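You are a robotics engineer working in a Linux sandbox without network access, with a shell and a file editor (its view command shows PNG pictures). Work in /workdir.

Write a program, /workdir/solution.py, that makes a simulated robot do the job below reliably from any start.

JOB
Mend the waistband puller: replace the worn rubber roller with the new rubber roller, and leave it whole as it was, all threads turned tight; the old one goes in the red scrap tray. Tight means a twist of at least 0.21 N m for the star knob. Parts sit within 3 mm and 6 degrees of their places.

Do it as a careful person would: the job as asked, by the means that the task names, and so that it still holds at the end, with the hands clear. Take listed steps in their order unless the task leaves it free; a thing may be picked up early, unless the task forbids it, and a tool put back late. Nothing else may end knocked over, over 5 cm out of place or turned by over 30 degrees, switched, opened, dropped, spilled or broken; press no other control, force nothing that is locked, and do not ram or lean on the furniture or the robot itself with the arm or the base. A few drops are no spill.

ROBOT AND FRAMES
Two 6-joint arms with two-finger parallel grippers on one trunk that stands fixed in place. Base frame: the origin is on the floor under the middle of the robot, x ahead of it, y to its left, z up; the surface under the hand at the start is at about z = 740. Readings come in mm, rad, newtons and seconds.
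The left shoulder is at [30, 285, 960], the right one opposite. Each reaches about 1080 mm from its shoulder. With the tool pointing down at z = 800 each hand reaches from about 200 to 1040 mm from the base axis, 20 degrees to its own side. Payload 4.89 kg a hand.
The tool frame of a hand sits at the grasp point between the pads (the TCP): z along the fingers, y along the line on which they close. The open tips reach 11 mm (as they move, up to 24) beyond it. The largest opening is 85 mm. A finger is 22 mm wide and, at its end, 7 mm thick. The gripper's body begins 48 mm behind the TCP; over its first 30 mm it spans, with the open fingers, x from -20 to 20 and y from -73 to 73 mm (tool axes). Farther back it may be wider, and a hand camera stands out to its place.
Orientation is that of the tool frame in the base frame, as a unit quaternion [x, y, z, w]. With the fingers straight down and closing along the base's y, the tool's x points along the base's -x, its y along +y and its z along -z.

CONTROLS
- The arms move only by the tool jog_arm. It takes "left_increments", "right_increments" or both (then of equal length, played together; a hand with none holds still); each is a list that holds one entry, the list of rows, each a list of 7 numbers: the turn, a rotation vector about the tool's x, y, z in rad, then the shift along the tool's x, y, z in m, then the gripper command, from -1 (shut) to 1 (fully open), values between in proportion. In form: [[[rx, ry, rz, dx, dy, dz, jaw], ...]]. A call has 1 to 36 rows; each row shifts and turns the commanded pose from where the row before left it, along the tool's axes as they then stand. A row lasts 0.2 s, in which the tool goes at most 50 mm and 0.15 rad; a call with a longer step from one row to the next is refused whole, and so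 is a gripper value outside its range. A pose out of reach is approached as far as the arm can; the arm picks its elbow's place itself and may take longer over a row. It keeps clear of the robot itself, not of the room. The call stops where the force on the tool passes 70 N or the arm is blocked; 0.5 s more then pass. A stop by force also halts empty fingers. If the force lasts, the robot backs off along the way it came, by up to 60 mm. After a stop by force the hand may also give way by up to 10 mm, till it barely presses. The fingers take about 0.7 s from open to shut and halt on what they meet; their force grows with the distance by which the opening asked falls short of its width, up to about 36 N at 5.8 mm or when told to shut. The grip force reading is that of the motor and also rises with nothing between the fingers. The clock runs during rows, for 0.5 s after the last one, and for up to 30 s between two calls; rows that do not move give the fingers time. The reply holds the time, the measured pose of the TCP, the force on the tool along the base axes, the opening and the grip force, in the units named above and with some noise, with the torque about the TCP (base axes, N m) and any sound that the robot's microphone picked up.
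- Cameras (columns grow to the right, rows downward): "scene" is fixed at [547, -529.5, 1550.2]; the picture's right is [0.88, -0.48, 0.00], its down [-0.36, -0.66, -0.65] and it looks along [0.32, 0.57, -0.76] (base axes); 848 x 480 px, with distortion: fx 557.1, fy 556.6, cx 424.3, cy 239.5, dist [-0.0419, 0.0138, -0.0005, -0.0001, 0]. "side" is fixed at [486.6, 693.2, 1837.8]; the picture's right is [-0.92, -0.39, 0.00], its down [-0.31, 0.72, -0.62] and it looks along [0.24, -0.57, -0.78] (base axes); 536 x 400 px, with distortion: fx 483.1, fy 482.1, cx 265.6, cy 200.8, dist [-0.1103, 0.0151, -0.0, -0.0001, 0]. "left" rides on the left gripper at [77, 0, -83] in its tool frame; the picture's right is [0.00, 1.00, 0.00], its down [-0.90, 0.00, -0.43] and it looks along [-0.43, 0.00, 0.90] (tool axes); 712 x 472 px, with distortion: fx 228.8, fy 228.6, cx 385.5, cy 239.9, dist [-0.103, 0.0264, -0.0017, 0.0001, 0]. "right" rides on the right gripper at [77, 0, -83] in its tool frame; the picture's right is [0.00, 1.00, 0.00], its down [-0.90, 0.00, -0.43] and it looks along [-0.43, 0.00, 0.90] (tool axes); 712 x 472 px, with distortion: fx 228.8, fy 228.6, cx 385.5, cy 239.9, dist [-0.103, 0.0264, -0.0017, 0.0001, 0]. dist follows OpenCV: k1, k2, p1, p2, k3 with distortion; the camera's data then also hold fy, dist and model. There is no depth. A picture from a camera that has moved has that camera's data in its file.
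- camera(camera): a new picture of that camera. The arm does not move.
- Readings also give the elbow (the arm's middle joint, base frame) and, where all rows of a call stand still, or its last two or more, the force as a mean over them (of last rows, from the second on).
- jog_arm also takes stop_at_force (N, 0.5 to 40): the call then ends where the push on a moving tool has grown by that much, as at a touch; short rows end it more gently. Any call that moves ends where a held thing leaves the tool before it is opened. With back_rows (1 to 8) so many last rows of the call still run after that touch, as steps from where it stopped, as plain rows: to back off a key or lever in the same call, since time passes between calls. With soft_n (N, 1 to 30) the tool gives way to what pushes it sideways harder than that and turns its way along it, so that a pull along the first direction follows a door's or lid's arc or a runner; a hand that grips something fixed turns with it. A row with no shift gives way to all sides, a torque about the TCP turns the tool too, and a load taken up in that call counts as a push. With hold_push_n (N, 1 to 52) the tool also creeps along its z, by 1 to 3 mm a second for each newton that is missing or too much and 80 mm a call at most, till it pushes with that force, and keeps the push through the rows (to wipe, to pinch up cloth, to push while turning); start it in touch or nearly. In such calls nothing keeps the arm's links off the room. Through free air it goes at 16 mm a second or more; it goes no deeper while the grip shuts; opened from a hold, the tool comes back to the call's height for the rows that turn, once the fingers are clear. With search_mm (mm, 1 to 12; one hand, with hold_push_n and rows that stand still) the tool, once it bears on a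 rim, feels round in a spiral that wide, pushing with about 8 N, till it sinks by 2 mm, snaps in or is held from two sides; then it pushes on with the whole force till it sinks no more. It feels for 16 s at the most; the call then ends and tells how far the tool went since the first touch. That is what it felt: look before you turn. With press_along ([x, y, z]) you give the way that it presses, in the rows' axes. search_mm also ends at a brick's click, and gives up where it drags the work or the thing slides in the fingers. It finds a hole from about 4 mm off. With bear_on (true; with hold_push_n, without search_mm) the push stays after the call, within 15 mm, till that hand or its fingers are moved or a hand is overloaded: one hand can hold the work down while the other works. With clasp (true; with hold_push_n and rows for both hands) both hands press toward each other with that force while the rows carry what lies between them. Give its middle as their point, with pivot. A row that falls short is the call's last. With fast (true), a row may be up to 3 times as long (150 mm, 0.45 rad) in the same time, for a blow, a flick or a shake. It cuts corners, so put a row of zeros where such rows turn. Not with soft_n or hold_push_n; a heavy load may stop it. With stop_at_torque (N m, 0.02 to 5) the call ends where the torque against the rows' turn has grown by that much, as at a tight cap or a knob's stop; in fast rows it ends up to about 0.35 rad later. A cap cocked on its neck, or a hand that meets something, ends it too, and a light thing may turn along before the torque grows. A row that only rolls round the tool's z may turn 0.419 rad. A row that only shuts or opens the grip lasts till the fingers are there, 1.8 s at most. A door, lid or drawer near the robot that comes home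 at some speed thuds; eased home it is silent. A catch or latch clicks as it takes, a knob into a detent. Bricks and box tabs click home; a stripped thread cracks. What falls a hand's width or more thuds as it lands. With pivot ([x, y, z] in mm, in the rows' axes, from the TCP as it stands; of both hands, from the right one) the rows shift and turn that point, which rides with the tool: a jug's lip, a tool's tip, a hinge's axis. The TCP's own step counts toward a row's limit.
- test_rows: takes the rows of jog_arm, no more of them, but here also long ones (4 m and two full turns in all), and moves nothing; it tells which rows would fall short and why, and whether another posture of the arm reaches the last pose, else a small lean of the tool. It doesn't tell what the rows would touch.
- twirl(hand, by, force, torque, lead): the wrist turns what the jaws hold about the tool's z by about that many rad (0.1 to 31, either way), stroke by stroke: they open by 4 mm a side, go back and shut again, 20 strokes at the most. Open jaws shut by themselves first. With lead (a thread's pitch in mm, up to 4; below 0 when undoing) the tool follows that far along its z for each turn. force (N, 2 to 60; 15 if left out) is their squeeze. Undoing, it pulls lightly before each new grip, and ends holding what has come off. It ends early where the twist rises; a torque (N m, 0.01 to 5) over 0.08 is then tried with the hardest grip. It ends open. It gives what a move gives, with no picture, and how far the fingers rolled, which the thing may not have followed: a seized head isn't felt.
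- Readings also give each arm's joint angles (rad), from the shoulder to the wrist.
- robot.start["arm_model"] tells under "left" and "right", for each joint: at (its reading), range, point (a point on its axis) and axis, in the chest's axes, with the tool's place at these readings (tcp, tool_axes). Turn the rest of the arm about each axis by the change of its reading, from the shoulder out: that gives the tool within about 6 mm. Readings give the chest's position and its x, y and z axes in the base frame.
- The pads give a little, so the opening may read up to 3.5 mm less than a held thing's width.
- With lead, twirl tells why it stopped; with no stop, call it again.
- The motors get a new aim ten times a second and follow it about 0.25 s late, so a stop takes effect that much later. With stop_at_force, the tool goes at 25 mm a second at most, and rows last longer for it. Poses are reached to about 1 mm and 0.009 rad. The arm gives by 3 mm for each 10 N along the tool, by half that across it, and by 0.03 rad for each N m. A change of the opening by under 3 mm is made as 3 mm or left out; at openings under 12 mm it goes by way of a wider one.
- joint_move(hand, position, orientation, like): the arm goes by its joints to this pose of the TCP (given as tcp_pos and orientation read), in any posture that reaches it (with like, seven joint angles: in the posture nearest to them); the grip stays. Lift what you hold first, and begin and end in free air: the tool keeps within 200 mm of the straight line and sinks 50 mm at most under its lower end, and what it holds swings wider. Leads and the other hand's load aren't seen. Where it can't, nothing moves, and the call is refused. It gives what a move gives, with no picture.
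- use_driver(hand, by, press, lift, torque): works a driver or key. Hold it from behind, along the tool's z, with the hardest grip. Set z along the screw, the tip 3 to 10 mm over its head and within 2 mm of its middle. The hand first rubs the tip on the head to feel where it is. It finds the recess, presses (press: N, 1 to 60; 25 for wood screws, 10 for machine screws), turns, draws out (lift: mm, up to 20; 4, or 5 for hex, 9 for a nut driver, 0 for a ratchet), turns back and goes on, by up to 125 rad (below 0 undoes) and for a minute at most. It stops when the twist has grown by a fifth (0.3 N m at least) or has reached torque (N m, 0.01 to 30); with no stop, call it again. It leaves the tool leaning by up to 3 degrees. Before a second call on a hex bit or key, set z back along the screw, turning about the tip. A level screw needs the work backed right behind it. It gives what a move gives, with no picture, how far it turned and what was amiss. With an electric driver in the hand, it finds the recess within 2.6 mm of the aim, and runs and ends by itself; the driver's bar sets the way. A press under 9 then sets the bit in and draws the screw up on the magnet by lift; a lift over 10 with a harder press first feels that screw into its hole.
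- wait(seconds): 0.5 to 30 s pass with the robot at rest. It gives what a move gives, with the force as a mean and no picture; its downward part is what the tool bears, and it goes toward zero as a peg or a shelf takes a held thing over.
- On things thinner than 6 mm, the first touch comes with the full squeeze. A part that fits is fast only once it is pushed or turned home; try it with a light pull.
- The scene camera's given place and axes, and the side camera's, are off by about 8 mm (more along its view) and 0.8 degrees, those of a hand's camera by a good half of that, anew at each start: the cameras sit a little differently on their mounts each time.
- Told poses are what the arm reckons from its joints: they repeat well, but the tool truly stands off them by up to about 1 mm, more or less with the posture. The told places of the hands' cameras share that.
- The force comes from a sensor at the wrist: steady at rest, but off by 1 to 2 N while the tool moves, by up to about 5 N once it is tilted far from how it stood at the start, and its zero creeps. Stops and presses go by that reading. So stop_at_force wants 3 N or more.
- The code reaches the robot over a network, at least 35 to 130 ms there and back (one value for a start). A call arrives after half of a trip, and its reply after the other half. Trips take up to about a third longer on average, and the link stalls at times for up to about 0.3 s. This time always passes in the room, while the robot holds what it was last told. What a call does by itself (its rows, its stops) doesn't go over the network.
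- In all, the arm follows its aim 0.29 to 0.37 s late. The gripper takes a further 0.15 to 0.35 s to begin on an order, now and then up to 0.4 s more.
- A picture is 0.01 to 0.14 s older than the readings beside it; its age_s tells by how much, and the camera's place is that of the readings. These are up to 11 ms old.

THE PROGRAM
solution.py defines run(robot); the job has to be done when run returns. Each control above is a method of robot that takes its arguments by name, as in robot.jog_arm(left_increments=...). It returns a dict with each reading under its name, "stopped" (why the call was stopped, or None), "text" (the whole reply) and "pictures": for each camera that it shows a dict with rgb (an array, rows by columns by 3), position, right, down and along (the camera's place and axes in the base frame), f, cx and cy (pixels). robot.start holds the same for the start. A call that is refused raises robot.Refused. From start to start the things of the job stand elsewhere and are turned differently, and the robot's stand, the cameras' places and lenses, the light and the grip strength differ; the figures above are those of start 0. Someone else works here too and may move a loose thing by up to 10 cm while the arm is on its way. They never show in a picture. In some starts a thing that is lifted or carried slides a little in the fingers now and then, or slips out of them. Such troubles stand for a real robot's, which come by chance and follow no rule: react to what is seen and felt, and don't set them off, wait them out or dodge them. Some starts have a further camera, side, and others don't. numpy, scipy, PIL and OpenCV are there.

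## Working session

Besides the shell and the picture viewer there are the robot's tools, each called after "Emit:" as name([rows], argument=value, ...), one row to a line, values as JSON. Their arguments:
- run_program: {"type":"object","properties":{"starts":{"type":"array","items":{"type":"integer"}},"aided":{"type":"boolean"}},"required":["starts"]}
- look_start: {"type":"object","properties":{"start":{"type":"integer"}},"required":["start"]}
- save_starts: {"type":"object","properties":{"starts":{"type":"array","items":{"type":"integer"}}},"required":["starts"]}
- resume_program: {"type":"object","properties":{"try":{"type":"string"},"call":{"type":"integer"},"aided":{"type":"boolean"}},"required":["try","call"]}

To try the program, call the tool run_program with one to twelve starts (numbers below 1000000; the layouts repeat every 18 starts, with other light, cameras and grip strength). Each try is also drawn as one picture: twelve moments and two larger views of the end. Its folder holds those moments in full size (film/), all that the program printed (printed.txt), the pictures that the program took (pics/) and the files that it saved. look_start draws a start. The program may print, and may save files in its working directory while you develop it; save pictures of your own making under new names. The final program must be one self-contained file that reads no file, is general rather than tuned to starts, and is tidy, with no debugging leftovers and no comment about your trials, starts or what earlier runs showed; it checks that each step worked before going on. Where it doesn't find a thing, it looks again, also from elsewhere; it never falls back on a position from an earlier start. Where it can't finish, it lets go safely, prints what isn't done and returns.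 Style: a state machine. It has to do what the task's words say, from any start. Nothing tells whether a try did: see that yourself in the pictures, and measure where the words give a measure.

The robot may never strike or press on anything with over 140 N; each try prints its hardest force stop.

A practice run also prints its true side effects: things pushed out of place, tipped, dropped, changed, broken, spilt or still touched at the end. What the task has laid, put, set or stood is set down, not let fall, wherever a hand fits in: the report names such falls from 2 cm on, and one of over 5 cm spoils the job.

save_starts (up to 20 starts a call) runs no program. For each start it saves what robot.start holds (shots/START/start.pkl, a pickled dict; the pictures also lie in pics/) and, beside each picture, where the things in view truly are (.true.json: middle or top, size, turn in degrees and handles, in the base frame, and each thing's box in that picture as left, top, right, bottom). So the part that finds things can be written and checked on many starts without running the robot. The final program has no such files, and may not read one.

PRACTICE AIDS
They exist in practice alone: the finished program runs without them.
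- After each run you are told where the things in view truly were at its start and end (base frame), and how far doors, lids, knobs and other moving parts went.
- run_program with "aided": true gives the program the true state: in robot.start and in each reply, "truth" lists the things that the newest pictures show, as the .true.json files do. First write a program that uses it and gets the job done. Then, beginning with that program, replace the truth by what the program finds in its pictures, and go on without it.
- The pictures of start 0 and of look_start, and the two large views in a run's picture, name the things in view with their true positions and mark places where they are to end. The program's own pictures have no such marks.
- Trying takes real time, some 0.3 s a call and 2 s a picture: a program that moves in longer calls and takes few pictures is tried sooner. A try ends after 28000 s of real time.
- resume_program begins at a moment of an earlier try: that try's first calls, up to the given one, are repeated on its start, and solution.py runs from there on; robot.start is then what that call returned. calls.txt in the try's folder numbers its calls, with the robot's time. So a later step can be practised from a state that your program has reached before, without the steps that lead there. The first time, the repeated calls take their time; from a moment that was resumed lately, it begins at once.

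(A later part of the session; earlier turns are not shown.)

```bash
cd /workdir; python3 -c "
import cv2, numpy as np
a=cv2.imread('shots/15/pics/000_scene.png')[0:180,200:500]
a=cv2.resize(a,None,fx=4,fy=4,interpolation=cv2.INTER_CUBIC)
b=cv2.imread('shots/11/pics/000_scene.png')[235:415,300:600]
b=cv2.resize(b,None,fx=4,fy=4,interpolation=cv2.INTER_CUBIC)
cv2.imwrite('v/z.png',np.vstack([a,b]))
"; python3 -c "
import pickle, json, glob
for i in range(18):
    s=pickle.load(open(f'/workdir/shots/{i}/start.pkl','rb'))
    print(i,[(c,round(p['f'],1),round(p['cx'],1),round(p['cy'],1),p['rgb'].shape[:2]) for c,p in s['pictures'].items()], s['left_orientation'])
" | head -8
```

```text
0 [('scene', 557.1, 424.3, 239.5, (480, 848)), ('right', 228.8, 385.5, 239.9, (472, 712)), ('left', 228.8, 385.5, 239.9, (472, 712)), ('side', 483.1, 265.6, 200.8, (400, 536))] [0.0, 1.0, 0.0, -0.001]
1 [('scene', 524.6, 424.3, 239.5, (480, 848)), ('right', 228.8, 385.5, 239.9, (472, 712)), ('left', 228.8, 385.5, 239.9, (472, 712)), ('side', 483.1, 265.6, 200.8, (400, 536))] [0.0, 1.0, 0.0, 0.0]
2 [('scene', 590.2, 424.3, 239.5, (480, 848)), ('right', 228.8, 385.5, 239.9, (472, 712)), ('left', 228.8, 385.5, 239.9, (472, 712)), ('side', 483.1, 265.6, 200.8, (400, 536))] [0.0, 1.0, 0.0, 0.001]
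3 [('scene', 571.5, 424.3, 239.5, (480, 848)), ('right', 228.8, 385.5, 239.9, (472, 712)), ('left', 228.8, 385.5, 239.9, (472, 712)), ('side', 483.1, 265.6, 200.8, (400, 536))] [-0.002, 1.0, 0.0, 0.001]
4 [('scene', 539.0, 424.3, 239.5, (480, 848)), ('right', 228.8, 385.5, 239.9, (472, 712)), ('left', 228.8, 385.5, 239.9, (472, 712)), ('side', 483.1, 265.6, 200.8, (400, 536))] [0.0, 1.0, 0.0, 0.0]
5 [('scene', 615.3, 424.3, 239.5, (480, 848)), ('right', 228.8, 385.5, 239.9, (472, 712)), ('left', 228.8, 385.5, 239.9, (472, 712)), ('side', 483.1, 265.6, 200.8, (400, 536))] [-0.001, 1.0, 0.0, 0.001]
6 [('scene', 615.3, 424.3, 239.5, (480, 848)), ('right', 228.8, 385.5, 239.9, (472, 712)), ('left', 228.8, 385.5, 239.9, (472, 712)), ('side', 483.1, 265.6, 200.8, (400, 536))] [0.0, 1.0, 0.0, 0.0]
7 [('scene', 522.0, 424.3, 239.5, (480, 848)), ('right', 228.8, 385.5, 239.9, (472, 712)), ('left', 228.8, 385.5, 239.9, (472, 712)), ('side', 448.6, 265.6, 200.8, (400, 536))] [-0.001, 1.0, 0.0, 0.001]
```

View /workdir/v/z.png

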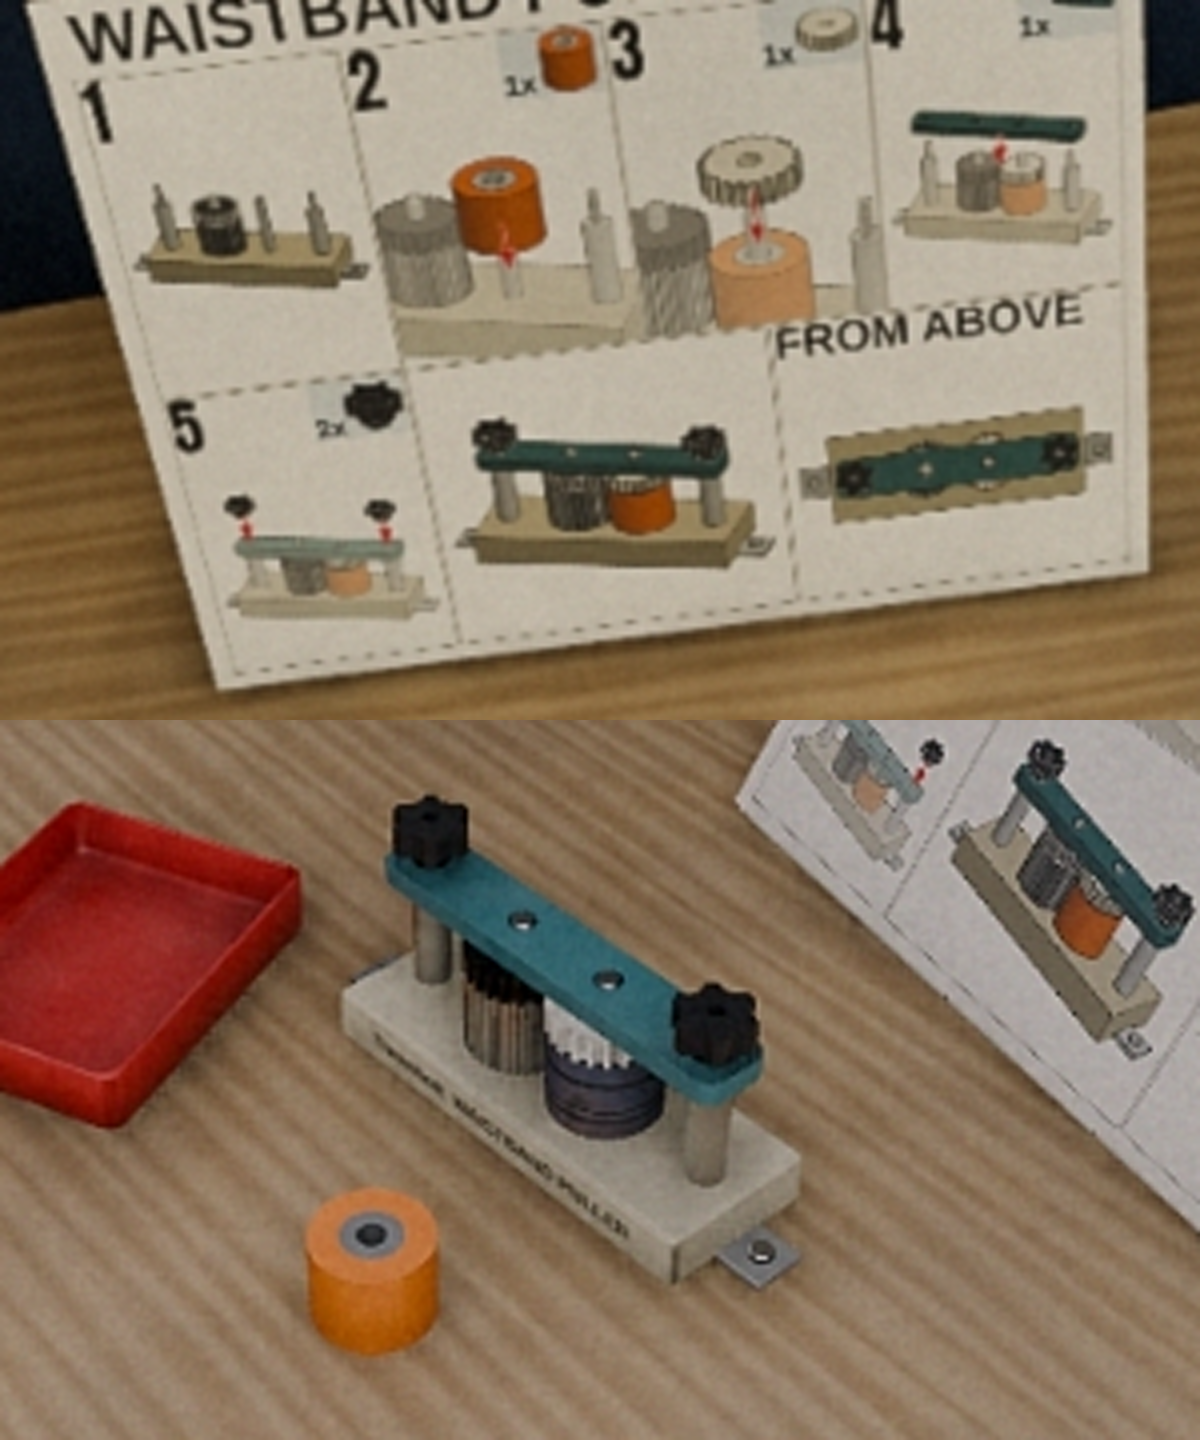

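```bash
cd /workdir; python3 -c "
import pickle, numpy as np
np.set_printoptions(precision=2,suppress=True)
for i in (0,1,5):
  s=pickle.load(open(f'shots/{i}/start.pkl','rb'))
  for h in ('left','right'):
    m=s['arm_model'][h]; P=np.array(m['point']); A=np.array(m['axis']); n=A[1]
    def perp(v): return np.linalg.norm(v-n*(v@n))
    print(h,P[0],'upper',perp(P[3]-P[1]),'fore',perp(P[4]-P[3]),'lat',(P[6]-P[0])@n,'d5',np.linalg.norm(P[6]-P[5]),(P[6]-P[5])@A[5], 'tcp',(np.array(m['tcp'])-P[5])@np.array(m['tool_axes'])[2], np.array(m['at']))
"
```

```text
left [ 60. 420.   0.] upper 425.0378124873351 fore 392.00946407492444 lat -134.05285 d5 141.3959688251401 100.00369 tcp 242.06053 [0.22 0.07 0.   1.71 1.78 1.57 0.22]
right [  60. -420.    0.] upper 424.98474948949564 fore 391.97350617796843 lat 134.04407999999998 d5 141.43556836948758 -100.01921999999999 tcp 242.00107999999997 [ 0.05 -0.1   0.    1.89  1.79  1.57  0.05]
left [ 60. 420.   0.] upper 425.0484570756382 fore 392.01585415221814 lat -134.11844000000002 d5 141.440764986619 100.02212999999995 tcp 242.01008000000002 [0.14 0.07 0.   1.62 1.69 1.57 0.14]
right [  60. -420.    0.] upper 425.02154651756723 fore 392.00949858765136 lat 134.00748000000002 d5 141.44797630224335 -100.04170000000002 tcp 242.00217999999998 [-0.23  0.26  0.    1.59  1.85  1.57 -0.23]
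left [ 60. 420.   0.] upper 425.0185355106694 fore 392.0252405228087 lat -133.92404 d5 141.3887194934589 99.99077000000003 tcp 241.9671 [0.26 0.13 0.   1.74 1.87 1.57 0.26]
right [  60. -420.    0.] upper 425.0015019331233 fore 392.01837554651337 lat 134.44849 d5 141.42535133419327 -100.02944000000004 tcp 241.98977 [0.18 0.02 0.   1.71 1.73 1.57 0.18]
```

```bash
mkdir -p /workdir/dev; cd /workdir; cat > dev/base.py <<'EOF'
import numpy as np, cv2, pickle, json, time
from scipy.spatial.transform import Rotation as Rot
np.set_printoptions(precision=2, suppress=True, linewidth=200)

def tool_R(yaw=0.0, tilt=0.0):
    """yaw: heading of the direction the camera looks toward; tilt: fingers lean that way"""
    down = np.array([[-1., 0, 0], [0, 1, 0], [0, 0, -1]])
    return Rot.from_euler('z', yaw).as_matrix() @ Rot.from_euler('y', -tilt).as_matrix() @ down

class X:
    def __init__(s, robot):
        s.r = robot; s.last = robot.start; s.jaw = {'left': 1., 'right': 1.}; s.shots = []
        for h in s.jaw:
            s.jaw[h] = robot.start[h + '_opening'] / 42.5 - 1 if robot.start[h + '_grip_force'] < 5 else -1
            s.jaw[h] = min(1, s.jaw[h])
    def pose(s, h):
        return np.array(s.last[h + '_tcp_pos'], float), Rot.from_quat(s.last[h + '_orientation']).as_matrix()
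    def show(s, h, tag=''):
        l = s.last
        print(tag, 't', l['t'], h, l[h + '_tcp_pos'], l[h + '_orientation'], 'F', l[h + '_force'], 'T', l[h + '_ft_torque'], 'open', l[h + '_opening'], 'gf', l[h + '_grip_force'], 'stop', l['stopped'], 'q', l[h+'_joint angles'])
        extra = [x for x in l['text'].split('\n') if not x.startswith(('left_', 'right_', 't:', 'chest'))]
        if extra: print('    TEXT', extra)
    def jog(s, h, rows, **kw):
        s.last = s.r.jog_arm(**{h + '_increments': [[[float(v) for v in r] for r in rows]]}, **kw)
        return s.last
    def move(s, h, p, R=None, step=35., still=1, **kw):
        p0, R0 = s.pose(h)
        if R is None: R = R0
        p = np.array(p, float)
        rv = Rot.from_matrix(R0.T @ R).as_rotvec()
        n = int(max(1, np.ceil(np.linalg.norm(p - p0) / step), np.ceil(np.linalg.norm(rv) / 0.13)))
        rows = []
        for i in range(n):
            Ri = R0 @ Rot.from_rotvec(rv * i / n).as_matrix()
            rows.append([*(rv / n), *(Ri.T @ (p - p0) / n / 1000), s.jaw[h]])
        rows += [[0] * 6 + [s.jaw[h]]] * still
        for k in range(0, len(rows), 36):
            s.jog(h, rows[k:k + 36], **kw)
        s.show(h, 'move %s' % p)
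    def grip(s, h, mm):
        s.jaw[h] = max(-1, min(1, mm / 42.5 - 1))
        s.jog(h, [[0] * 6 + [s.jaw[h]]] * 4)
        s.show(h, 'grip %s' % mm)
    def snap(s, cam, tag=''):
        r = s.r.camera(camera=cam)
        d = dict(r); d['tag'] = tag; d['cam'] = cam
        s.shots.append(d)
        if 't' in r: s.last = r
        return r
    def save(s):
        pickle.dump(s.shots, open('shots.pkl', 'wb'))
EOF
cat > dev/e1.py <<'EOF'
def run(robot):
    x = X(robot); h = 'right'
    t0=time.time()
    x.move(h, [760, -60, 930], tool_R(0))
    print(x.last.keys(), list(x.last.get('pictures', {})))
    r = x.snap(h); print(r.keys(), r['text'], time.time()-t0)
    x.move(h, [790, 0, 880], tool_R(0)); x.snap(h)
    x.move(h, [820, 0, 870], tool_R(0)); x.snap(h)
    x.move(h, [820, -77, 865], tool_R(0)); x.snap(h)
    x.move(h, [820, -60, 880], tool_R(1.57)); x.snap(h)
    x.move(h, [770, -23, 860], tool_R(0, 0.4)); x.snap(h)
    x.move(h, [760, -23, 810], tool_R(0, 0.5)); x.snap(h)
    x.move(h, [720, -196, 860], tool_R(0)); x.snap(h)
    x.move(h, [720, -196, 800], tool_R(0)); x.snap(h)
    x.move(h, [720, -196, 765], tool_R(0)); x.snap(h)
    x.grip(h, 0); x.snap(h)
    x.move(h, [720, -196, 800], tool_R(0)); x.snap(h)
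    x.move(h, [720, -196, 765], tool_R(0));
    x.grip(h, 85)
    x.move(h, [720, -196, 900], tool_R(0))
    x.grip(h, 0); x.snap(h)
    print(time.time()-t0)
    x.save()
EOF
cat dev/base.py dev/e1.py > solution.py
```

```text
(no output)
```

Emit:
run_program(starts=[2], aided=true)

```text
start 2: the program ran to its end; ended at 31 s after 29 calls; force stops 0; side effects: none; picture: runs/002_start2/film.png
truly, at the start (base frame, mm): new rubber roller middle [720.0, -196.0, 758.0], turned 79.0 degrees; nylon gear middle [820.0, -23.0, 806.0], turned -90.0 degrees; bearing plate middle [820.0, 0.0, 818.0], turned -90.0 degrees; star knob middle [820.0, 77.0, 832.0], turned -90.0 degrees; star knob middle [820.0, -77.0, 832.0], turned -90.0 degrees; worn rubber roller middle [820.0, -23.0, 782.0], turned -90.0 degrees; red scrap tray top [851.0, 300.0, 744.0], turned -63.0 degrees; red scrap tray middle [851.0, 300.0, 755.0], turned -63.0 degrees
truly, at the end (base frame, mm): new rubber roller middle [720.0, -196.0, 758.0], turned 79.0 degrees; nylon gear middle [820.0, -23.0, 806.0], turned -90.0 degrees; bearing plate middle [820.0, 0.0, 818.0], turned -90.0 degrees; star knob middle [820.0, 77.0, 832.0], turned -90.0 degrees; star knob middle [820.0, -77.0, 832.0], turned -90.0 degrees; worn rubber roller middle [820.0, -23.0, 782.0], turned -90.0 degrees; red scrap tray top [851.0, 300.0, 744.0], turned -63.0 degrees; red scrap tray middle [851.0, 300.0, 755.0], turned -63.0 degrees
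ght [719.8, -195.9, 859.9] [-0.001, 1.0, 0.001, -0.002] F [1.1, 1.4, -0.4] T [-0.21, 0.16, -0.01] open 85.1 gf 0.1 stop None q [0.133, 0.625, 0.0, 1.489, 2.112, 1.569, 0.131]
    TEXT ["right joints allow a turn about the tool's z of: [2.793, -3.142]"]
move [ 720. -196.  800.] t 18.5 right [720.9, -196.3, 799.7] [0.003, 1.0, 0.001, -0.001] F [1.9, 0.6, -0.8] T [-0.1, 0.27, 0.02] open 85.1 gf 0.2 stop None q [0.133, 0.707, 0.0, 1.525, 2.231, 1.569, 0.138]
    TEXT ["right joints allow a turn about the tool's z of: [2.793, -3.142]"]
move [ 720. -196.  765.] t 19.6 right [719.9, -196.4, 765.2] [-0.002, 1.0, -0.002, 0.002] F [0.6, 1.2, 0.0] T [-0.18, 0.1, 0.01] open 85.1 gf 0.0 stop None q [0.134, 0.756, 0.0, 1.548, 2.309, 1.576, 0.133]
    TEXT ["right joints allow a turn about the tool's z of: [2.793, -3.142]"]
grip 0 t 21.9 right [719.9, -196.2, 765.5] [-0.002, 1.0, -0.002, 0.002] F [0.9, 1.4, -0.1] T [-0.18, 0.15, 0.0] open 45.3 gf 35.0 stop None q [0.134, 0.756, 0.0, 1.548, 2.309, 1.574, 0.133]
    TEXT ["right joints allow a turn about the tool's z of: [2.793, -3.142]"]
move [ 720. -196.  800.] t 23.1 right [719.8, -196.1, 799.2] [-0.002, 1.0, 0.001, -0.002] F [0.0, 0.8, -1.5] T [-0.13, 0.01, -0.03] open 45.3 gf 35.8 stop None q [0.133, 0.707, 0.0, 1.529, 2.231, 1.569, 0.129]
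    TEXT ["right joints allow a turn about the tool's z of: [2.793, -3.142]"]
move [ 720. -196.  765.] t 24.2 right [720.0, -196.0, 765.7] [0.003, 1.0, -0.002, 0.002] F [0.4, 0.8, -0.9] T [-0.12, 0.04, 0.0] open 45.3 gf 35.8 stop None q [0.134, 0.756, 0.0, 1.546, 2.307, 1.574, 0.141]
    TEXT ["right joints allow a turn about the tool's z of: [2.793, -3.142]"]
grip 85 t 26.3 right [720.2, -196.0, 765.6] [0.003, 1.0, -0.002, 0.002] F [0.7, 0.5, 0.1] T [-0.08, 0.07, 0.01] open 85.1 gf 0.0 stop None q [0.134, 0.756, 0.0, 1.546, 2.307, 1.574, 0.141]
    TEXT ["right joints allow a turn about the tool's z of: [2.793, -3.142]"]
move [ 720. -196.  900.] t 28.0 right [719.9, -195.9, 900.2] [-0.001, 1.0, 0.002, 0.002] F [0.8, 0.7, -0.1] T [-0.1, 0.13, -0.01] open 85.1 gf 0.1 stop None q [0.133, 0.578, 0.0, 1.454, 2.035, 1.569, 0.131]
    TEXT ["right joints allow a turn about the tool's z of: [2.793, -3.142]"]
grip 0 t 30.5 right [719.9, -195.8, 900.2] [-0.002, 1.0, 0.002, 0.002] F [0.8, 0.8, -0.3] T [-0.1, 0.12, -0.01] open 0.0 gf 26.0 stop None q [0.133, 0.578, 0.0, 1.454, 2.035, 1.569, 0.131]
    TEXT ["right joints allow a turn about the tool's z of: [2.793, -3.142]"]
30.240871906280518
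```

```bash
cd /workdir; ls runs/002_start2 runs/002_start2/pics; head -c 3500 runs/002_start2/printed.txt; cat runs/002_start2/calls.txt | head -8 | cut -c1-300; python3 -c "
import cv2, numpy as np, glob
fs=sorted(glob.glob('runs/002_start2/pics/*right.png'))
print(fs)
ims=[cv2.imread(f) for f in fs][-13:]
cv2.imwrite('v/a.png',np.vstack([np.hstack(ims[2*r:2*r+2]) for r in range(3)]))
cv2.imwrite('v/b.png',np.vstack([np.hstack(ims[7+2*r:7+2*r+2]) for r in range(3)]))
"
```

```text
runs/002_start2:
calls.txt
film
film.png
pics
printed.txt
shots.pkl
solution.py

runs/002_start2/pics:
000_left.json
000_left.png
000_right.json
000_right.png
000_scene.json
000_scene.png
000_side.json
000_side.png
002_right.json
002_right.png
004_right.json
004_right.png
006_right.json
006_right.png
009_right.json
009_right.png
012_right.json
012_right.png
014_right.json
014_right.png
016_right.json
016_right.png
019_right.json
019_right.png
021_right.json
021_right.png
023_right.json
023_right.png
025_right.json
025_right.png
028_right.json
028_right.png
034_right.json
034_right.png
move [760. -60. 930.] t 2.3 right [760.2, -59.7, 929.7] [0.0, 1.0, 0.0, 0.0] F [0.4, 0.9, 0.1] T [-0.14, 0.05, 0.0] open 85.1 gf 0.0 stop None q [0.304, 0.768, 0.0, 1.044, 1.812, 1.571, 0.304]
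    TEXT ["right joints allow a turn about the tool's z of: [2.618, -3.316]"]
dict_keys(['stopped', 'text', 't', 'left_tcp_pos', 'left_orientation', 'left_force', 'left_ft_torque', 'left_opening', 'left_grip_force', 'left_joint angles', 'left_elbow', 'right_tcp_pos', 'right_orientation', 'right_force', 'right_ft_torque', 'right_opening', 'right_grip_force', 'right_joint angles', 'right_elbow', "right joints allow a turn about the tool's z of", 'chest position', 'chest axes', 'truth', 'pictures']) []
dict_keys(['stopped', 'text', 'taken', 'truth', 'pictures']) taken 2.188685894012451
move [790.   0. 880.] t 3.9 right [789.4, -0.4, 880.4] [0.0, 1.0, 0.0, 0.0] F [0.2, 0.8, 0.5] T [-0.13, 0.01, 0.01] open 85.1 gf 0.0 stop None q [0.363, 0.958, 0.0, 0.826, 1.782, 1.571, 0.361]
    TEXT ["right joints allow a turn about the tool's z of: [2.618, -3.316]"]
move [820.   0. 870.] t 5.0 right [820.1, 0.2, 869.8] [0.0, 1.0, 0.0, 0.0] F [0.3, 1.8, -0.1] T [-0.29, 0.02, -0.01] open 85.1 gf 0.1 stop None q [0.351, 1.058, 0.0, 0.658, 1.716, 1.571, 0.351]
    TEXT ["right joints allow a turn about the tool's z of: [2.618, -3.316]"]
move [820. -77. 865.] t 6.5 right [820.9, -76.4, 864.8] [0.0, 1.0, 0.001, 0.0] F [0.6, 1.9, 0.1] T [-0.26, 0.1, -0.02] open 85.1 gf 0.1 stop None q [0.264, 0.948, 0.0, 0.885, 1.833, 1.571, 0.262]
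    TEXT ["right joints allow a turn about the tool's z of: [2.793, -3.316]"]
move [820. -60. 880.] t 10.1 right [819.3, -59.6, 880.8] [0.707, -0.707, -0.001, -0.001] F [1.4, 1.1, -0.3] T [-0.15, 0.18, 0.01] open 85.1 gf 0.0 stop None q [0.283, 0.955, 0.0, 0.829, 1.782, 1.569, -1.288]
    TEXT ["right joints allow a turn about the tool's z of: [4.189, -1.745]"]
move [770. -23. 860.] t 13.6 right [770.6, -23.2, 859.9] [0.0, 0.98, -0.002, 0.2] F [-0.1, 1.1, -0.8] T [-0.15, -0.05, -0.07] open 85.1 gf 0.0 stop None q [0.389, 0.784, 0.0, 1.37, 2.527, 1.723, 0.36]
    TEXT ["right joints allow a turn about the tool's z of: [2.618, -3.316]"]
move [760. -23. 810.] t 15.0 right [759.1, -23.3, 810.2] [-0.001, 0.969, -0.001, 0.247] F [-0.5, 1.3, -0.6] T [-0.17, -0.1, -0.09] open 85.1 gf 0.1 stop None q [0.407, 0.838, 0.0, 1.48, 2.78, 1.763, 0.361]
    TEXT ["right joints allow a turn about the tool's z of: [2.618, -3.316]"]
move [ 720. -196.  860.] t 17.1 right [719.8, -195.9, 859.9] [-0.001, 1.0, 0.001, -0.002] F [1.1, 1.4, -0.4] T [-0.21, 0.16, -0.01] open 85.1 gf 0.1 stop None q [0.133, 0.625, 0.0, 1.489, 2.112, 1.569, 0.131]
    TEXT ["right joints allow a turn about the tool's z of: [2.793, -3.142]"]
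move [ 720. -196.  800.] t 18.5 right [720.9, -196.3, 799.7] [0.003, 1.0, 0.001, -0.001] F [1.9, 0.6, -0.8] T [-0.1, 0.27, 0.02] open 85.1 gf 0.2 stop None q [0.133, 0.707, 0.0, 1.525, 2.231, 1.569, 0.138]
    TEXT ["right joints allow a turn about the tool's z of: [2.793, -3.142]"]
move [ 720. -196.  765.] t 19.6 right [719.9, -196.4, 765.2] [-0.002, 1.0, -0.002, 0.002] F [0.6, 1.2, 0.0] T [-0.18, 0.1, 0.01] open 85.1 gf 0.0 stop None q [0.134, 0.756, 0.0, 1.548, 2.309, 1.576, 0.133]
    TEXT ["right joints allow a turn about the tool's z of: [2.793, -3.142]"]
grip 0 t 21.9 right [719.9, -196.2, 765.5] [-0.002, 1.0, -0.002, 0.002] F [0.9, 1.4, -0.1] T [-0.18, 0.15, 0.0] open 45.3 gf 35.0 stop None q [0.134, 0.756, 0.0, 1.548, 2.309, 1.574, 0.133]
    TE1 2.3 s jog_arm
2 2.4 s camera
3 3.9 s jog_arm
4 3.9 s camera
5 5.0 s jog_arm
6 5.0 s camera
7 6.5 s jog_arm
8 6.6 s camera
['runs/002_start2/pics/000_right.png', 'runs/002_start2/pics/002_right.png', 'runs/002_start2/pics/004_right.png', 'runs/002_start2/pics/006_right.png', 'runs/002_start2/pics/009_right.png', 'runs/002_start2/pics/012_right.png', 'runs/002_start2/pics/014_right.png', 'runs/002_start2/pics/016_right.png', 'runs/002_start2/pics/019_right.png', 'runs/002_start2/pics/021_right.png', 'runs/002_start2/pics/023_right.png', 'runs/002_start2/pics/025_right.png', 'runs/002_start2/pics/028_right.png', 'runs/002_start2/pics/034_right.png']
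```

View /workdir/v/a.png

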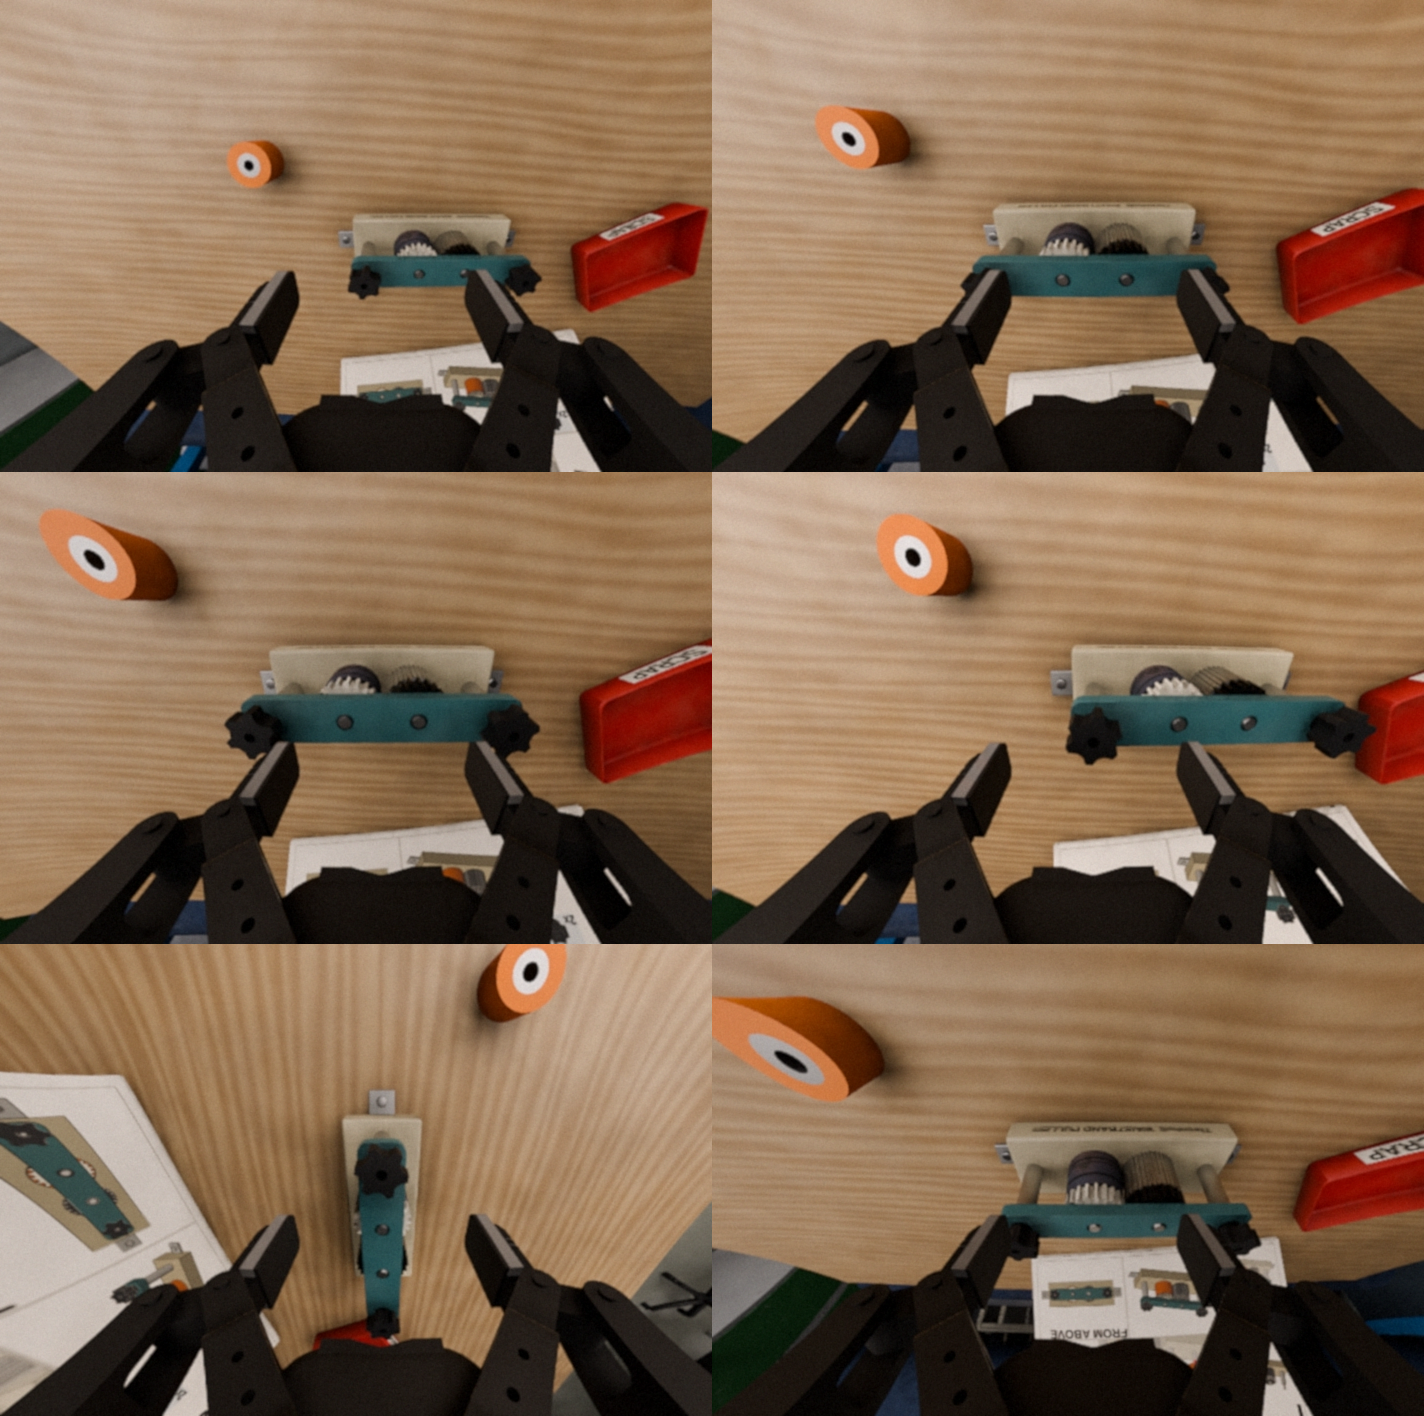

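View /workdir/v/b.png

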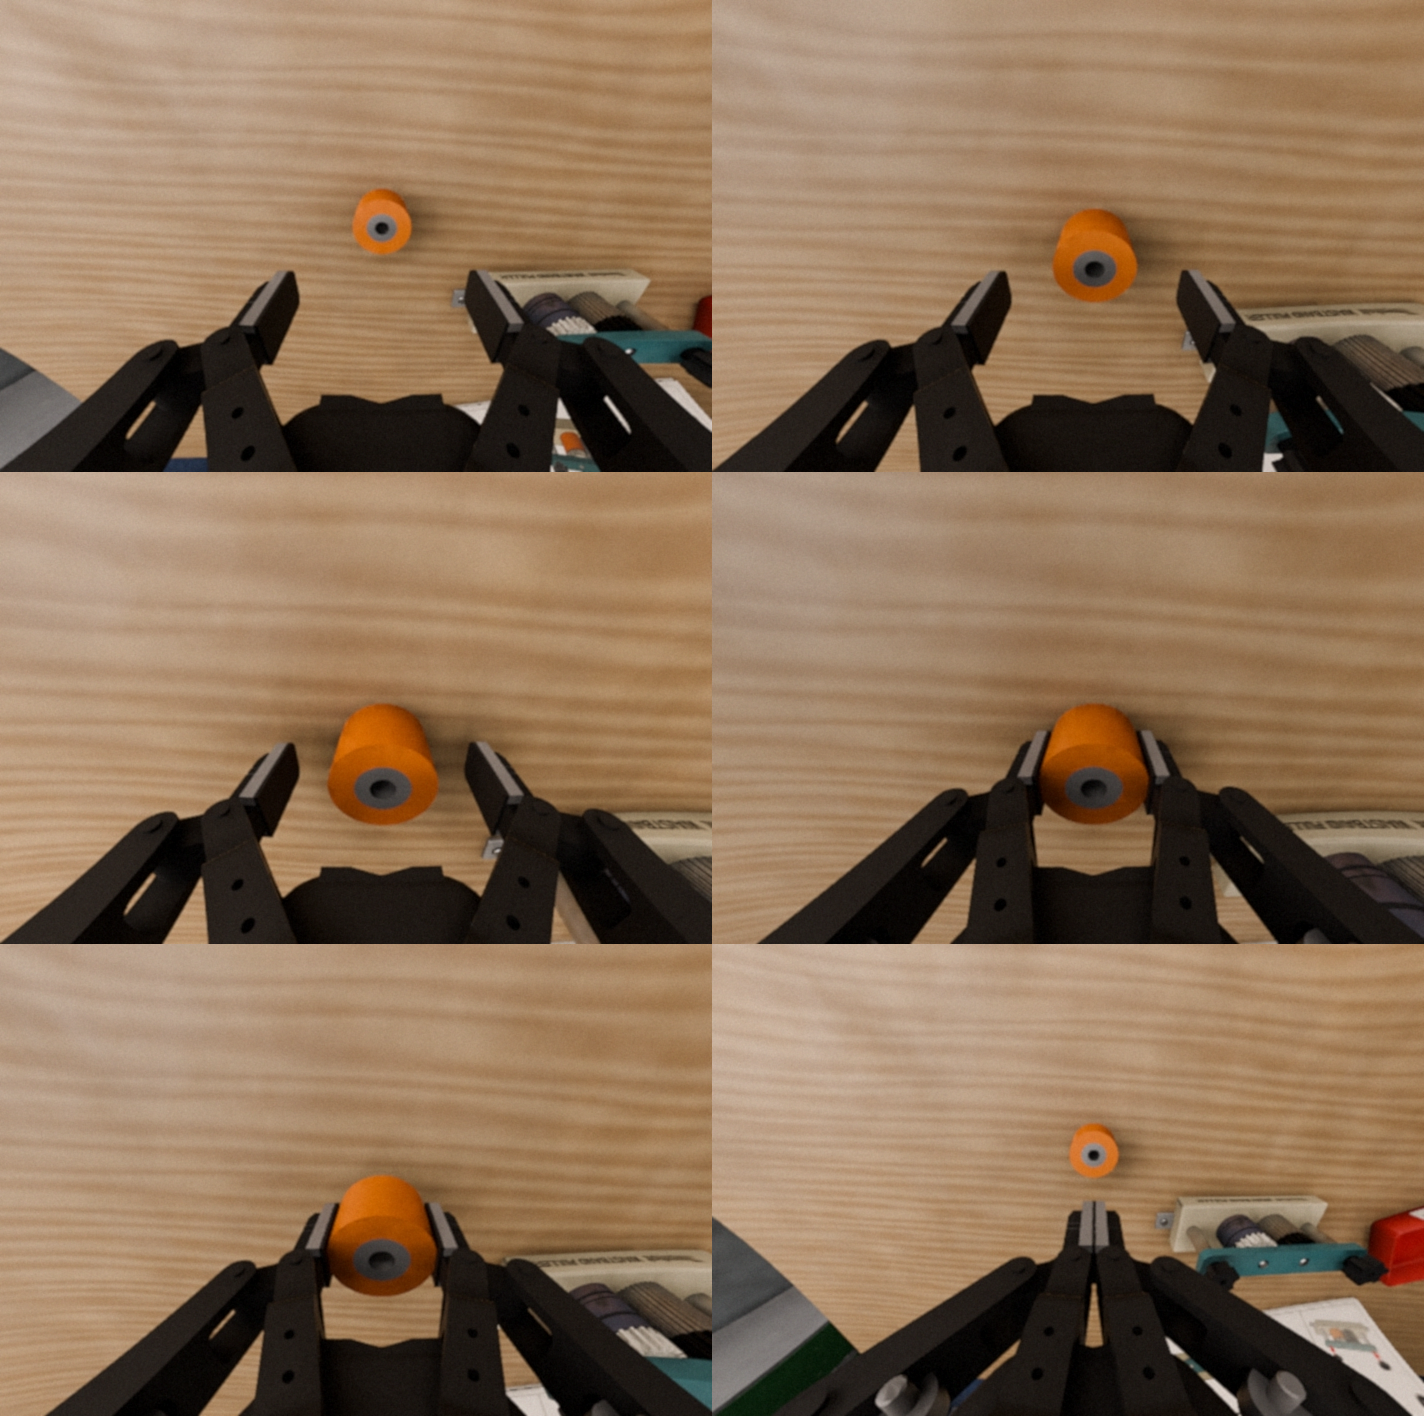

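```bash
cd /workdir; python3 - <<'EOF'
s=open('dev/base.py').read()
s=s.replace("""if not x.startswith(('left_', 'right_', 't:', 'chest'))]""","""if not x.startswith(('left_', 'right_', 't:', 'chest')) and 'joints allow' not in x]""")
s+='''
    def truth(s, name=''):
        r = s.r.camera(camera='scene')
        for t in r['truth']:
            if name in t['name']: print('   truth', {k: v for k, v in t.items() if k not in ('box', 'size')})
    def twirl(s, h, **kw):
        s.last = s.r.twirl(hand=h, **kw); s.show(h, 'twirl %s' % kw)
        print('    keys', [k for k in s.last if not k.startswith(('left_', 'right_', 'chest'))])
        s.jaw[h] = s.last[h + '_opening'] / 42.5 - 1 if s.last[h + '_grip_force'] < 5 else -1
'''
open('dev/base.py','w').write(s)
EOF
cat > dev/e2.py <<'EOF'
def run(robot):
    x = X(robot); h = 'right'
    t0=time.time()
    x.move(h, [820, -77, 900], tool_R(0))
    x.grip(h, 45)
    x.move(h, [820, -77, 849], tool_R(0)); x.snap(h)
    x.grip(h, 0); x.snap(h)
    x.twirl(h, by=-6.28, force=30, lead=-1.0); x.snap(h); x.truth('knob')
    print(time.time()-t0)
    x.twirl(h, by=-6.28, force=30, lead=-1.0); x.snap(h); x.truth('knob')
    x.twirl(h, by=-31, force=30, lead=-1.0); x.snap(h); x.truth('knob')
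    print(time.time()-t0)
    x.save()
EOF
cat dev/base.py dev/e2.py > solution.py
```

```text
(no output)
```

Emit:
run_program(starts=[2], aided=true)

```text
start 2: the program ran to its end; ended at 162 s after 15 calls; force stops 0; side effects: none; picture: runs/003_start2/film.png
truly, at the start (base frame, mm): new rubber roller middle [720.0, -196.0, 758.0], turned 79.0 degrees; nylon gear middle [820.0, -23.0, 806.0], turned -90.0 degrees; bearing plate middle [820.0, 0.0, 818.0], turned -90.0 degrees; star knob middle [820.0, 77.0, 832.0], turned -90.0 degrees; star knob middle [820.0, -77.0, 832.0], turned -90.0 degrees; worn rubber roller middle [820.0, -23.0, 782.0], turned -90.0 degrees; red scrap tray top [851.0, 300.0, 744.0], turned -63.0 degrees; red scrap tray middle [851.0, 300.0, 755.0], turned -63.0 degrees
truly, at the end (base frame, mm): new rubber roller middle [720.0, -196.0, 758.0], turned 79.0 degrees; nylon gear middle [820.0, -23.0, 806.0], turned -90.0 degrees; bearing plate middle [820.0, 0.0, 818.0], turned -90.0 degrees; star knob middle [820.0, 77.0, 832.0], turned -90.0 degrees; star knob middle [820.0, -77.0, 837.0], turned 79.0 degrees; worn rubber roller middle [820.0, -23.0, 782.0], turned -90.0 degrees; red scrap tray top [851.0, 300.0, 744.0], turned -63.0 degrees; puller leaflet middle [1127.0, 86.0, 873.0], turned -82.0 degrees; red scrap tray middle [851.0, 300.0, 755.0], turned -63.0 degrees
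, 1.0, -0.7] T [-0.16, 0.06, -0.01] open 85.1 gf 0.0 stop None q [0.262, 0.918, 0.0, 0.848, 1.766, 1.571, 0.262]
grip 45 t 4.8 right [819.3, -77.2, 899.6] [0.0, 1.0, 0.0, 0.0] F [0.2, 1.4, -0.5] T [-0.21, 0.01, -0.02] open 45.3 gf 0.1 stop None q [0.262, 0.918, 0.0, 0.85, 1.768, 1.571, 0.262]
move [820. -77. 849.] t 6.1 right [820.5, -77.0, 849.3] [0.0, 1.0, 0.0, 0.0] F [0.7, 1.0, -0.1] T [-0.13, 0.1, 0.01] open 45.3 gf 0.0 stop None q [0.262, 0.96, 0.0, 0.902, 1.862, 1.571, 0.262]
grip 0 t 8.2 right [820.5, -76.8, 849.5] [0.0, 1.0, 0.0, 0.0] F [1.3, 2.2, -0.3] T [-0.55, 0.14, 0.0] open 31.3 gf 36.0 stop None q [0.262, 0.96, 0.0, 0.902, 1.862, 1.571, 0.262]
twirl {'by': -6.28, 'force': 30, 'lead': -1.0} t 47.6 right [819.8, -76.6, 850.9] [0.002, 1.0, -0.005, -0.003] F [0.4, 1.1, -0.1] T [-0.13, 0.06, 0.02] open 46.0 gf 0.2 stop None q [0.265, 0.962, 0.0, 0.89, 1.845, 1.58, 0.269]
    TEXT ['fingers rolled: -6.283', 'strokes: 4']
    keys ['stopped', 'text', 't', 'fingers rolled', 'strokes', 'truth', 'pictures']
   truth {'name': 'star knob', 'centre': [820.0, 77.0, 832.0], 'yaw': -90.0, 'tilt': 0, 'foot_top_z': [823.0, 842.0]}
   truth {'name': 'star knob', 'centre': [820.0, -77.0, 833.0], 'yaw': -91.0, 'tilt': 0, 'foot_top_z': [824.0, 843.0]}
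54.27735686302185
twirl {'by': -6.28, 'force': 30, 'lead': -1.0} t 88.3 right [819.9, -76.6, 852.0] [-0.002, 1.0, -0.009, -0.005] F [0.8, 1.0, -0.1] T [-0.15, 0.12, -0.01] open 46.0 gf 0.0 stop None q [0.267, 0.967, 0.0, 0.876, 1.829, 1.585, 0.265]
    TEXT ['fingers rolled: -6.283', 'strokes: 4']
    keys ['stopped', 'text', 't', 'fingers rolled', 'strokes', 'truth', 'pictures']
   truth {'name': 'star knob', 'centre': [820.0, 77.0, 832.0], 'yaw': -90.0, 'tilt': 0, 'foot_top_z': [823.0, 842.0]}
   truth {'name': 'star knob', 'centre': [820.0, -77.0, 834.0], 'yaw': -90.0, 'tilt': 0, 'foot_top_z': [825.0, 844.0]}
twirl {'by': -31, 'force': 30, 'lead': -1.0} t 161.9 right [820.2, -76.8, 854.0] [0.997, -0.084, 0.0, 0.002] F [1.0, 1.0, 0.3] T [-0.14, 0.16, -0.01] open 46.7 gf 0.1 stop None q [0.264, 0.956, 0.0, 0.895, 1.85, 1.574, -2.71]
    TEXT ['fingers rolled: -15.533', 'strokes: 6']
    keys ['stopped', 'text', 't', 'fingers rolled', 'strokes', 'truth', 'pictures']
   truth {'name': 'star knob', 'centre': [820.0, 77.0, 832.0], 'yaw': -90.0, 'tilt': 0, 'foot_top_z': [823.0, 842.0]}
   truth {'name': 'star knob', 'centre': [820.0, -77.0, 837.0], 'yaw': 79.0, 'tilt': 0, 'foot_top_z': [827.0, 846.0]}
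172.87028884887695
```

```bash
cd /workdir; tail -5 runs/003_start2/calls.txt; cat > dev/e3.py <<'EOF'
def run(robot):
    x = X(robot); h = 'right'
    t0=time.time()
    for i in range(4):
        x.twirl(h, by=-31, force=30, lead=-1.0); x.snap(h); x.truth('knob')
        print(time.time()-t0)
        if x.last[h+'_opening'] < 35: break
    p, R = x.pose(h)
    x.move(h, p + [0, 0, 30]); x.snap(h); x.truth('knob')
    x.save()
EOF
cat dev/base.py dev/e3.py > solution.py
```

```text
11 88.3 s camera
12 88.4 s camera
13 161.9 s twirl
14 161.9 s camera
15 162.0 s camera
```

Emit:
resume_program(try="003_start2", call=13, aided=true)

```text
start 2: the program ran to its end; ended at 226 s after 6 calls; force stops 0; side effects: wp knob1 is still touched; picture: runs/004_start2/film.png
truly, at the start (base frame, mm): new rubber roller middle [720.0, -196.0, 758.0], turned 79.0 degrees; nylon gear middle [820.0, -23.0, 806.0], turned -90.0 degrees; bearing plate middle [820.0, 0.0, 818.0], turned -90.0 degrees; star knob middle [820.0, 77.0, 832.0], turned -90.0 degrees; star knob middle [820.0, -77.0, 832.0], turned -90.0 degrees; worn rubber roller middle [820.0, -23.0, 782.0], turned -90.0 degrees; red scrap tray top [851.0, 300.0, 744.0], turned -63.0 degrees; red scrap tray middle [851.0, 300.0, 755.0], turned -63.0 degrees
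truly, at the end (base frame, mm): new rubber roller middle [720.0, -196.0, 758.0], turned 79.0 degrees; nylon gear middle [820.0, -23.0, 806.0], turned -90.0 degrees; bearing plate middle [820.0, 0.0, 818.0], turned -90.0 degrees; star knob middle [820.0, 77.0, 832.0], turned -90.0 degrees; star knob middle [820.0, -77.0, 874.0], turned 79.0 degrees; worn rubber roller middle [820.0, -23.0, 782.0], turned -90.0 degrees; red scrap tray top [851.0, 300.0, 744.0], turned -63.0 degrees; puller leaflet middle [1127.0, 86.0, 873.0], turned -82.0 degrees; red scrap tray middle [851.0, 300.0, 755.0], turned -63.0 degrees
twirl {'by': -31, 'force': 30, 'lead': -1.0} t 225.0 right [819.8, -76.3, 861.4] [0.996, -0.086, 0.007, -0.004] F [1.0, 1.3, -0.5] T [-0.2, 0.19, 0.0] open 31.3 gf 35.5 stop it has come off its thread and is still held q [0.264, 0.937, 0.0, 0.918, 1.871, 1.569, -2.705]
    TEXT ['fingers rolled: -12.566', 'strokes: 5', 'stopped: it has come off its thread and is still held']
    keys ['stopped', 'text', 't', 'fingers rolled', 'strokes', 'truth', 'pictures']
   truth {'name': 'star knob', 'centre': [820.0, 77.0, 832.0], 'yaw': -90.0, 'tilt': 0, 'foot_top_z': [823.0, 842.0]}
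   truth {'name': 'star knob', 'centre': [820.0, -77.0, 843.0], 'yaw': 79.0, 'tilt': 0, 'foot_top_z': [834.0, 853.0]}
64.01684308052063
move [819.8 -76.3 891.4] t 226.2 right [819.6, -76.3, 891.6] [0.996, -0.086, 0.007, -0.004] F [0.8, 1.5, -0.7] T [-0.23, 0.14, -0.03] open 31.3 gf 36.2 stop None q [0.264, 0.915, 0.0, 0.881, 1.813, 1.569, -2.705]
   truth {'name': 'star knob', 'centre': [820.0, 77.0, 832.0], 'yaw': -90.0, 'tilt': 0, 'foot_top_z': [823.0, 842.0]}
   truth {'name': 'star knob', 'centre': [820.0, -77.0, 874.0], 'yaw': 79.0, 'tilt': 0, 'foot_top_z': [864.0, 883.0]}
```

```bash
cd /workdir; cat runs/004_start2/calls.txt | tail -7; cat > dev/sheet.py <<'EOF'
import sys, glob, cv2, numpy as np, os
# usage: sheet.py out cols scale crop(x0,y0,x1,y1|-) files...
out, cols, sc, crop = sys.argv[1], int(sys.argv[2]), float(sys.argv[3]), sys.argv[4]
ims=[]
for f in sys.argv[5:]:
    im=cv2.imread(f)
    if crop!='-':
        a=[int(v) for v in crop.split(',')]; im=im[a[1]:a[3],a[0]:a[2]]
    g=float(os.environ.get('GAMMA',1))
    if g!=1: im=(255*(im/255.)**g).astype(np.uint8)
    im=cv2.resize(im,None,fx=sc,fy=sc,interpolation=cv2.INTER_CUBIC if sc>1 else cv2.INTER_AREA)
    cv2.putText(im,'/'.join(f.split('/')[-3::2])[-34:-4],(3,14),0,0.45,(0,255,255),1)
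    ims.append(im)
H=max(i.shape[0] for i in ims); W=max(i.shape[1] for i in ims)
rows=(len(ims)+cols-1)//cols
S=np.zeros((rows*H,cols*W,3),np.uint8)
for k,i in enumerate(ims): S[k//cols*H:k//cols*H+i.shape[0],k%cols*W:k%cols*W+i.shape[1]]=i
cv2.imwrite(out,S)
EOF
GAMMA=0.6 python3 dev/sheet.py v/a.png 2 2.5 240,170,530,370 $(ls runs/003_start2/pics/*right.png | sed -n 2,3p) $(ls runs/004_start2/pics/*right.png | tail -2)
```

```text
13 161.9 s twirl
14 225.0 s twirl
15 225.0 s camera
16 225.1 s camera
17 226.2 s jog_arm
18 226.2 s camera
19 226.3 s camera
```

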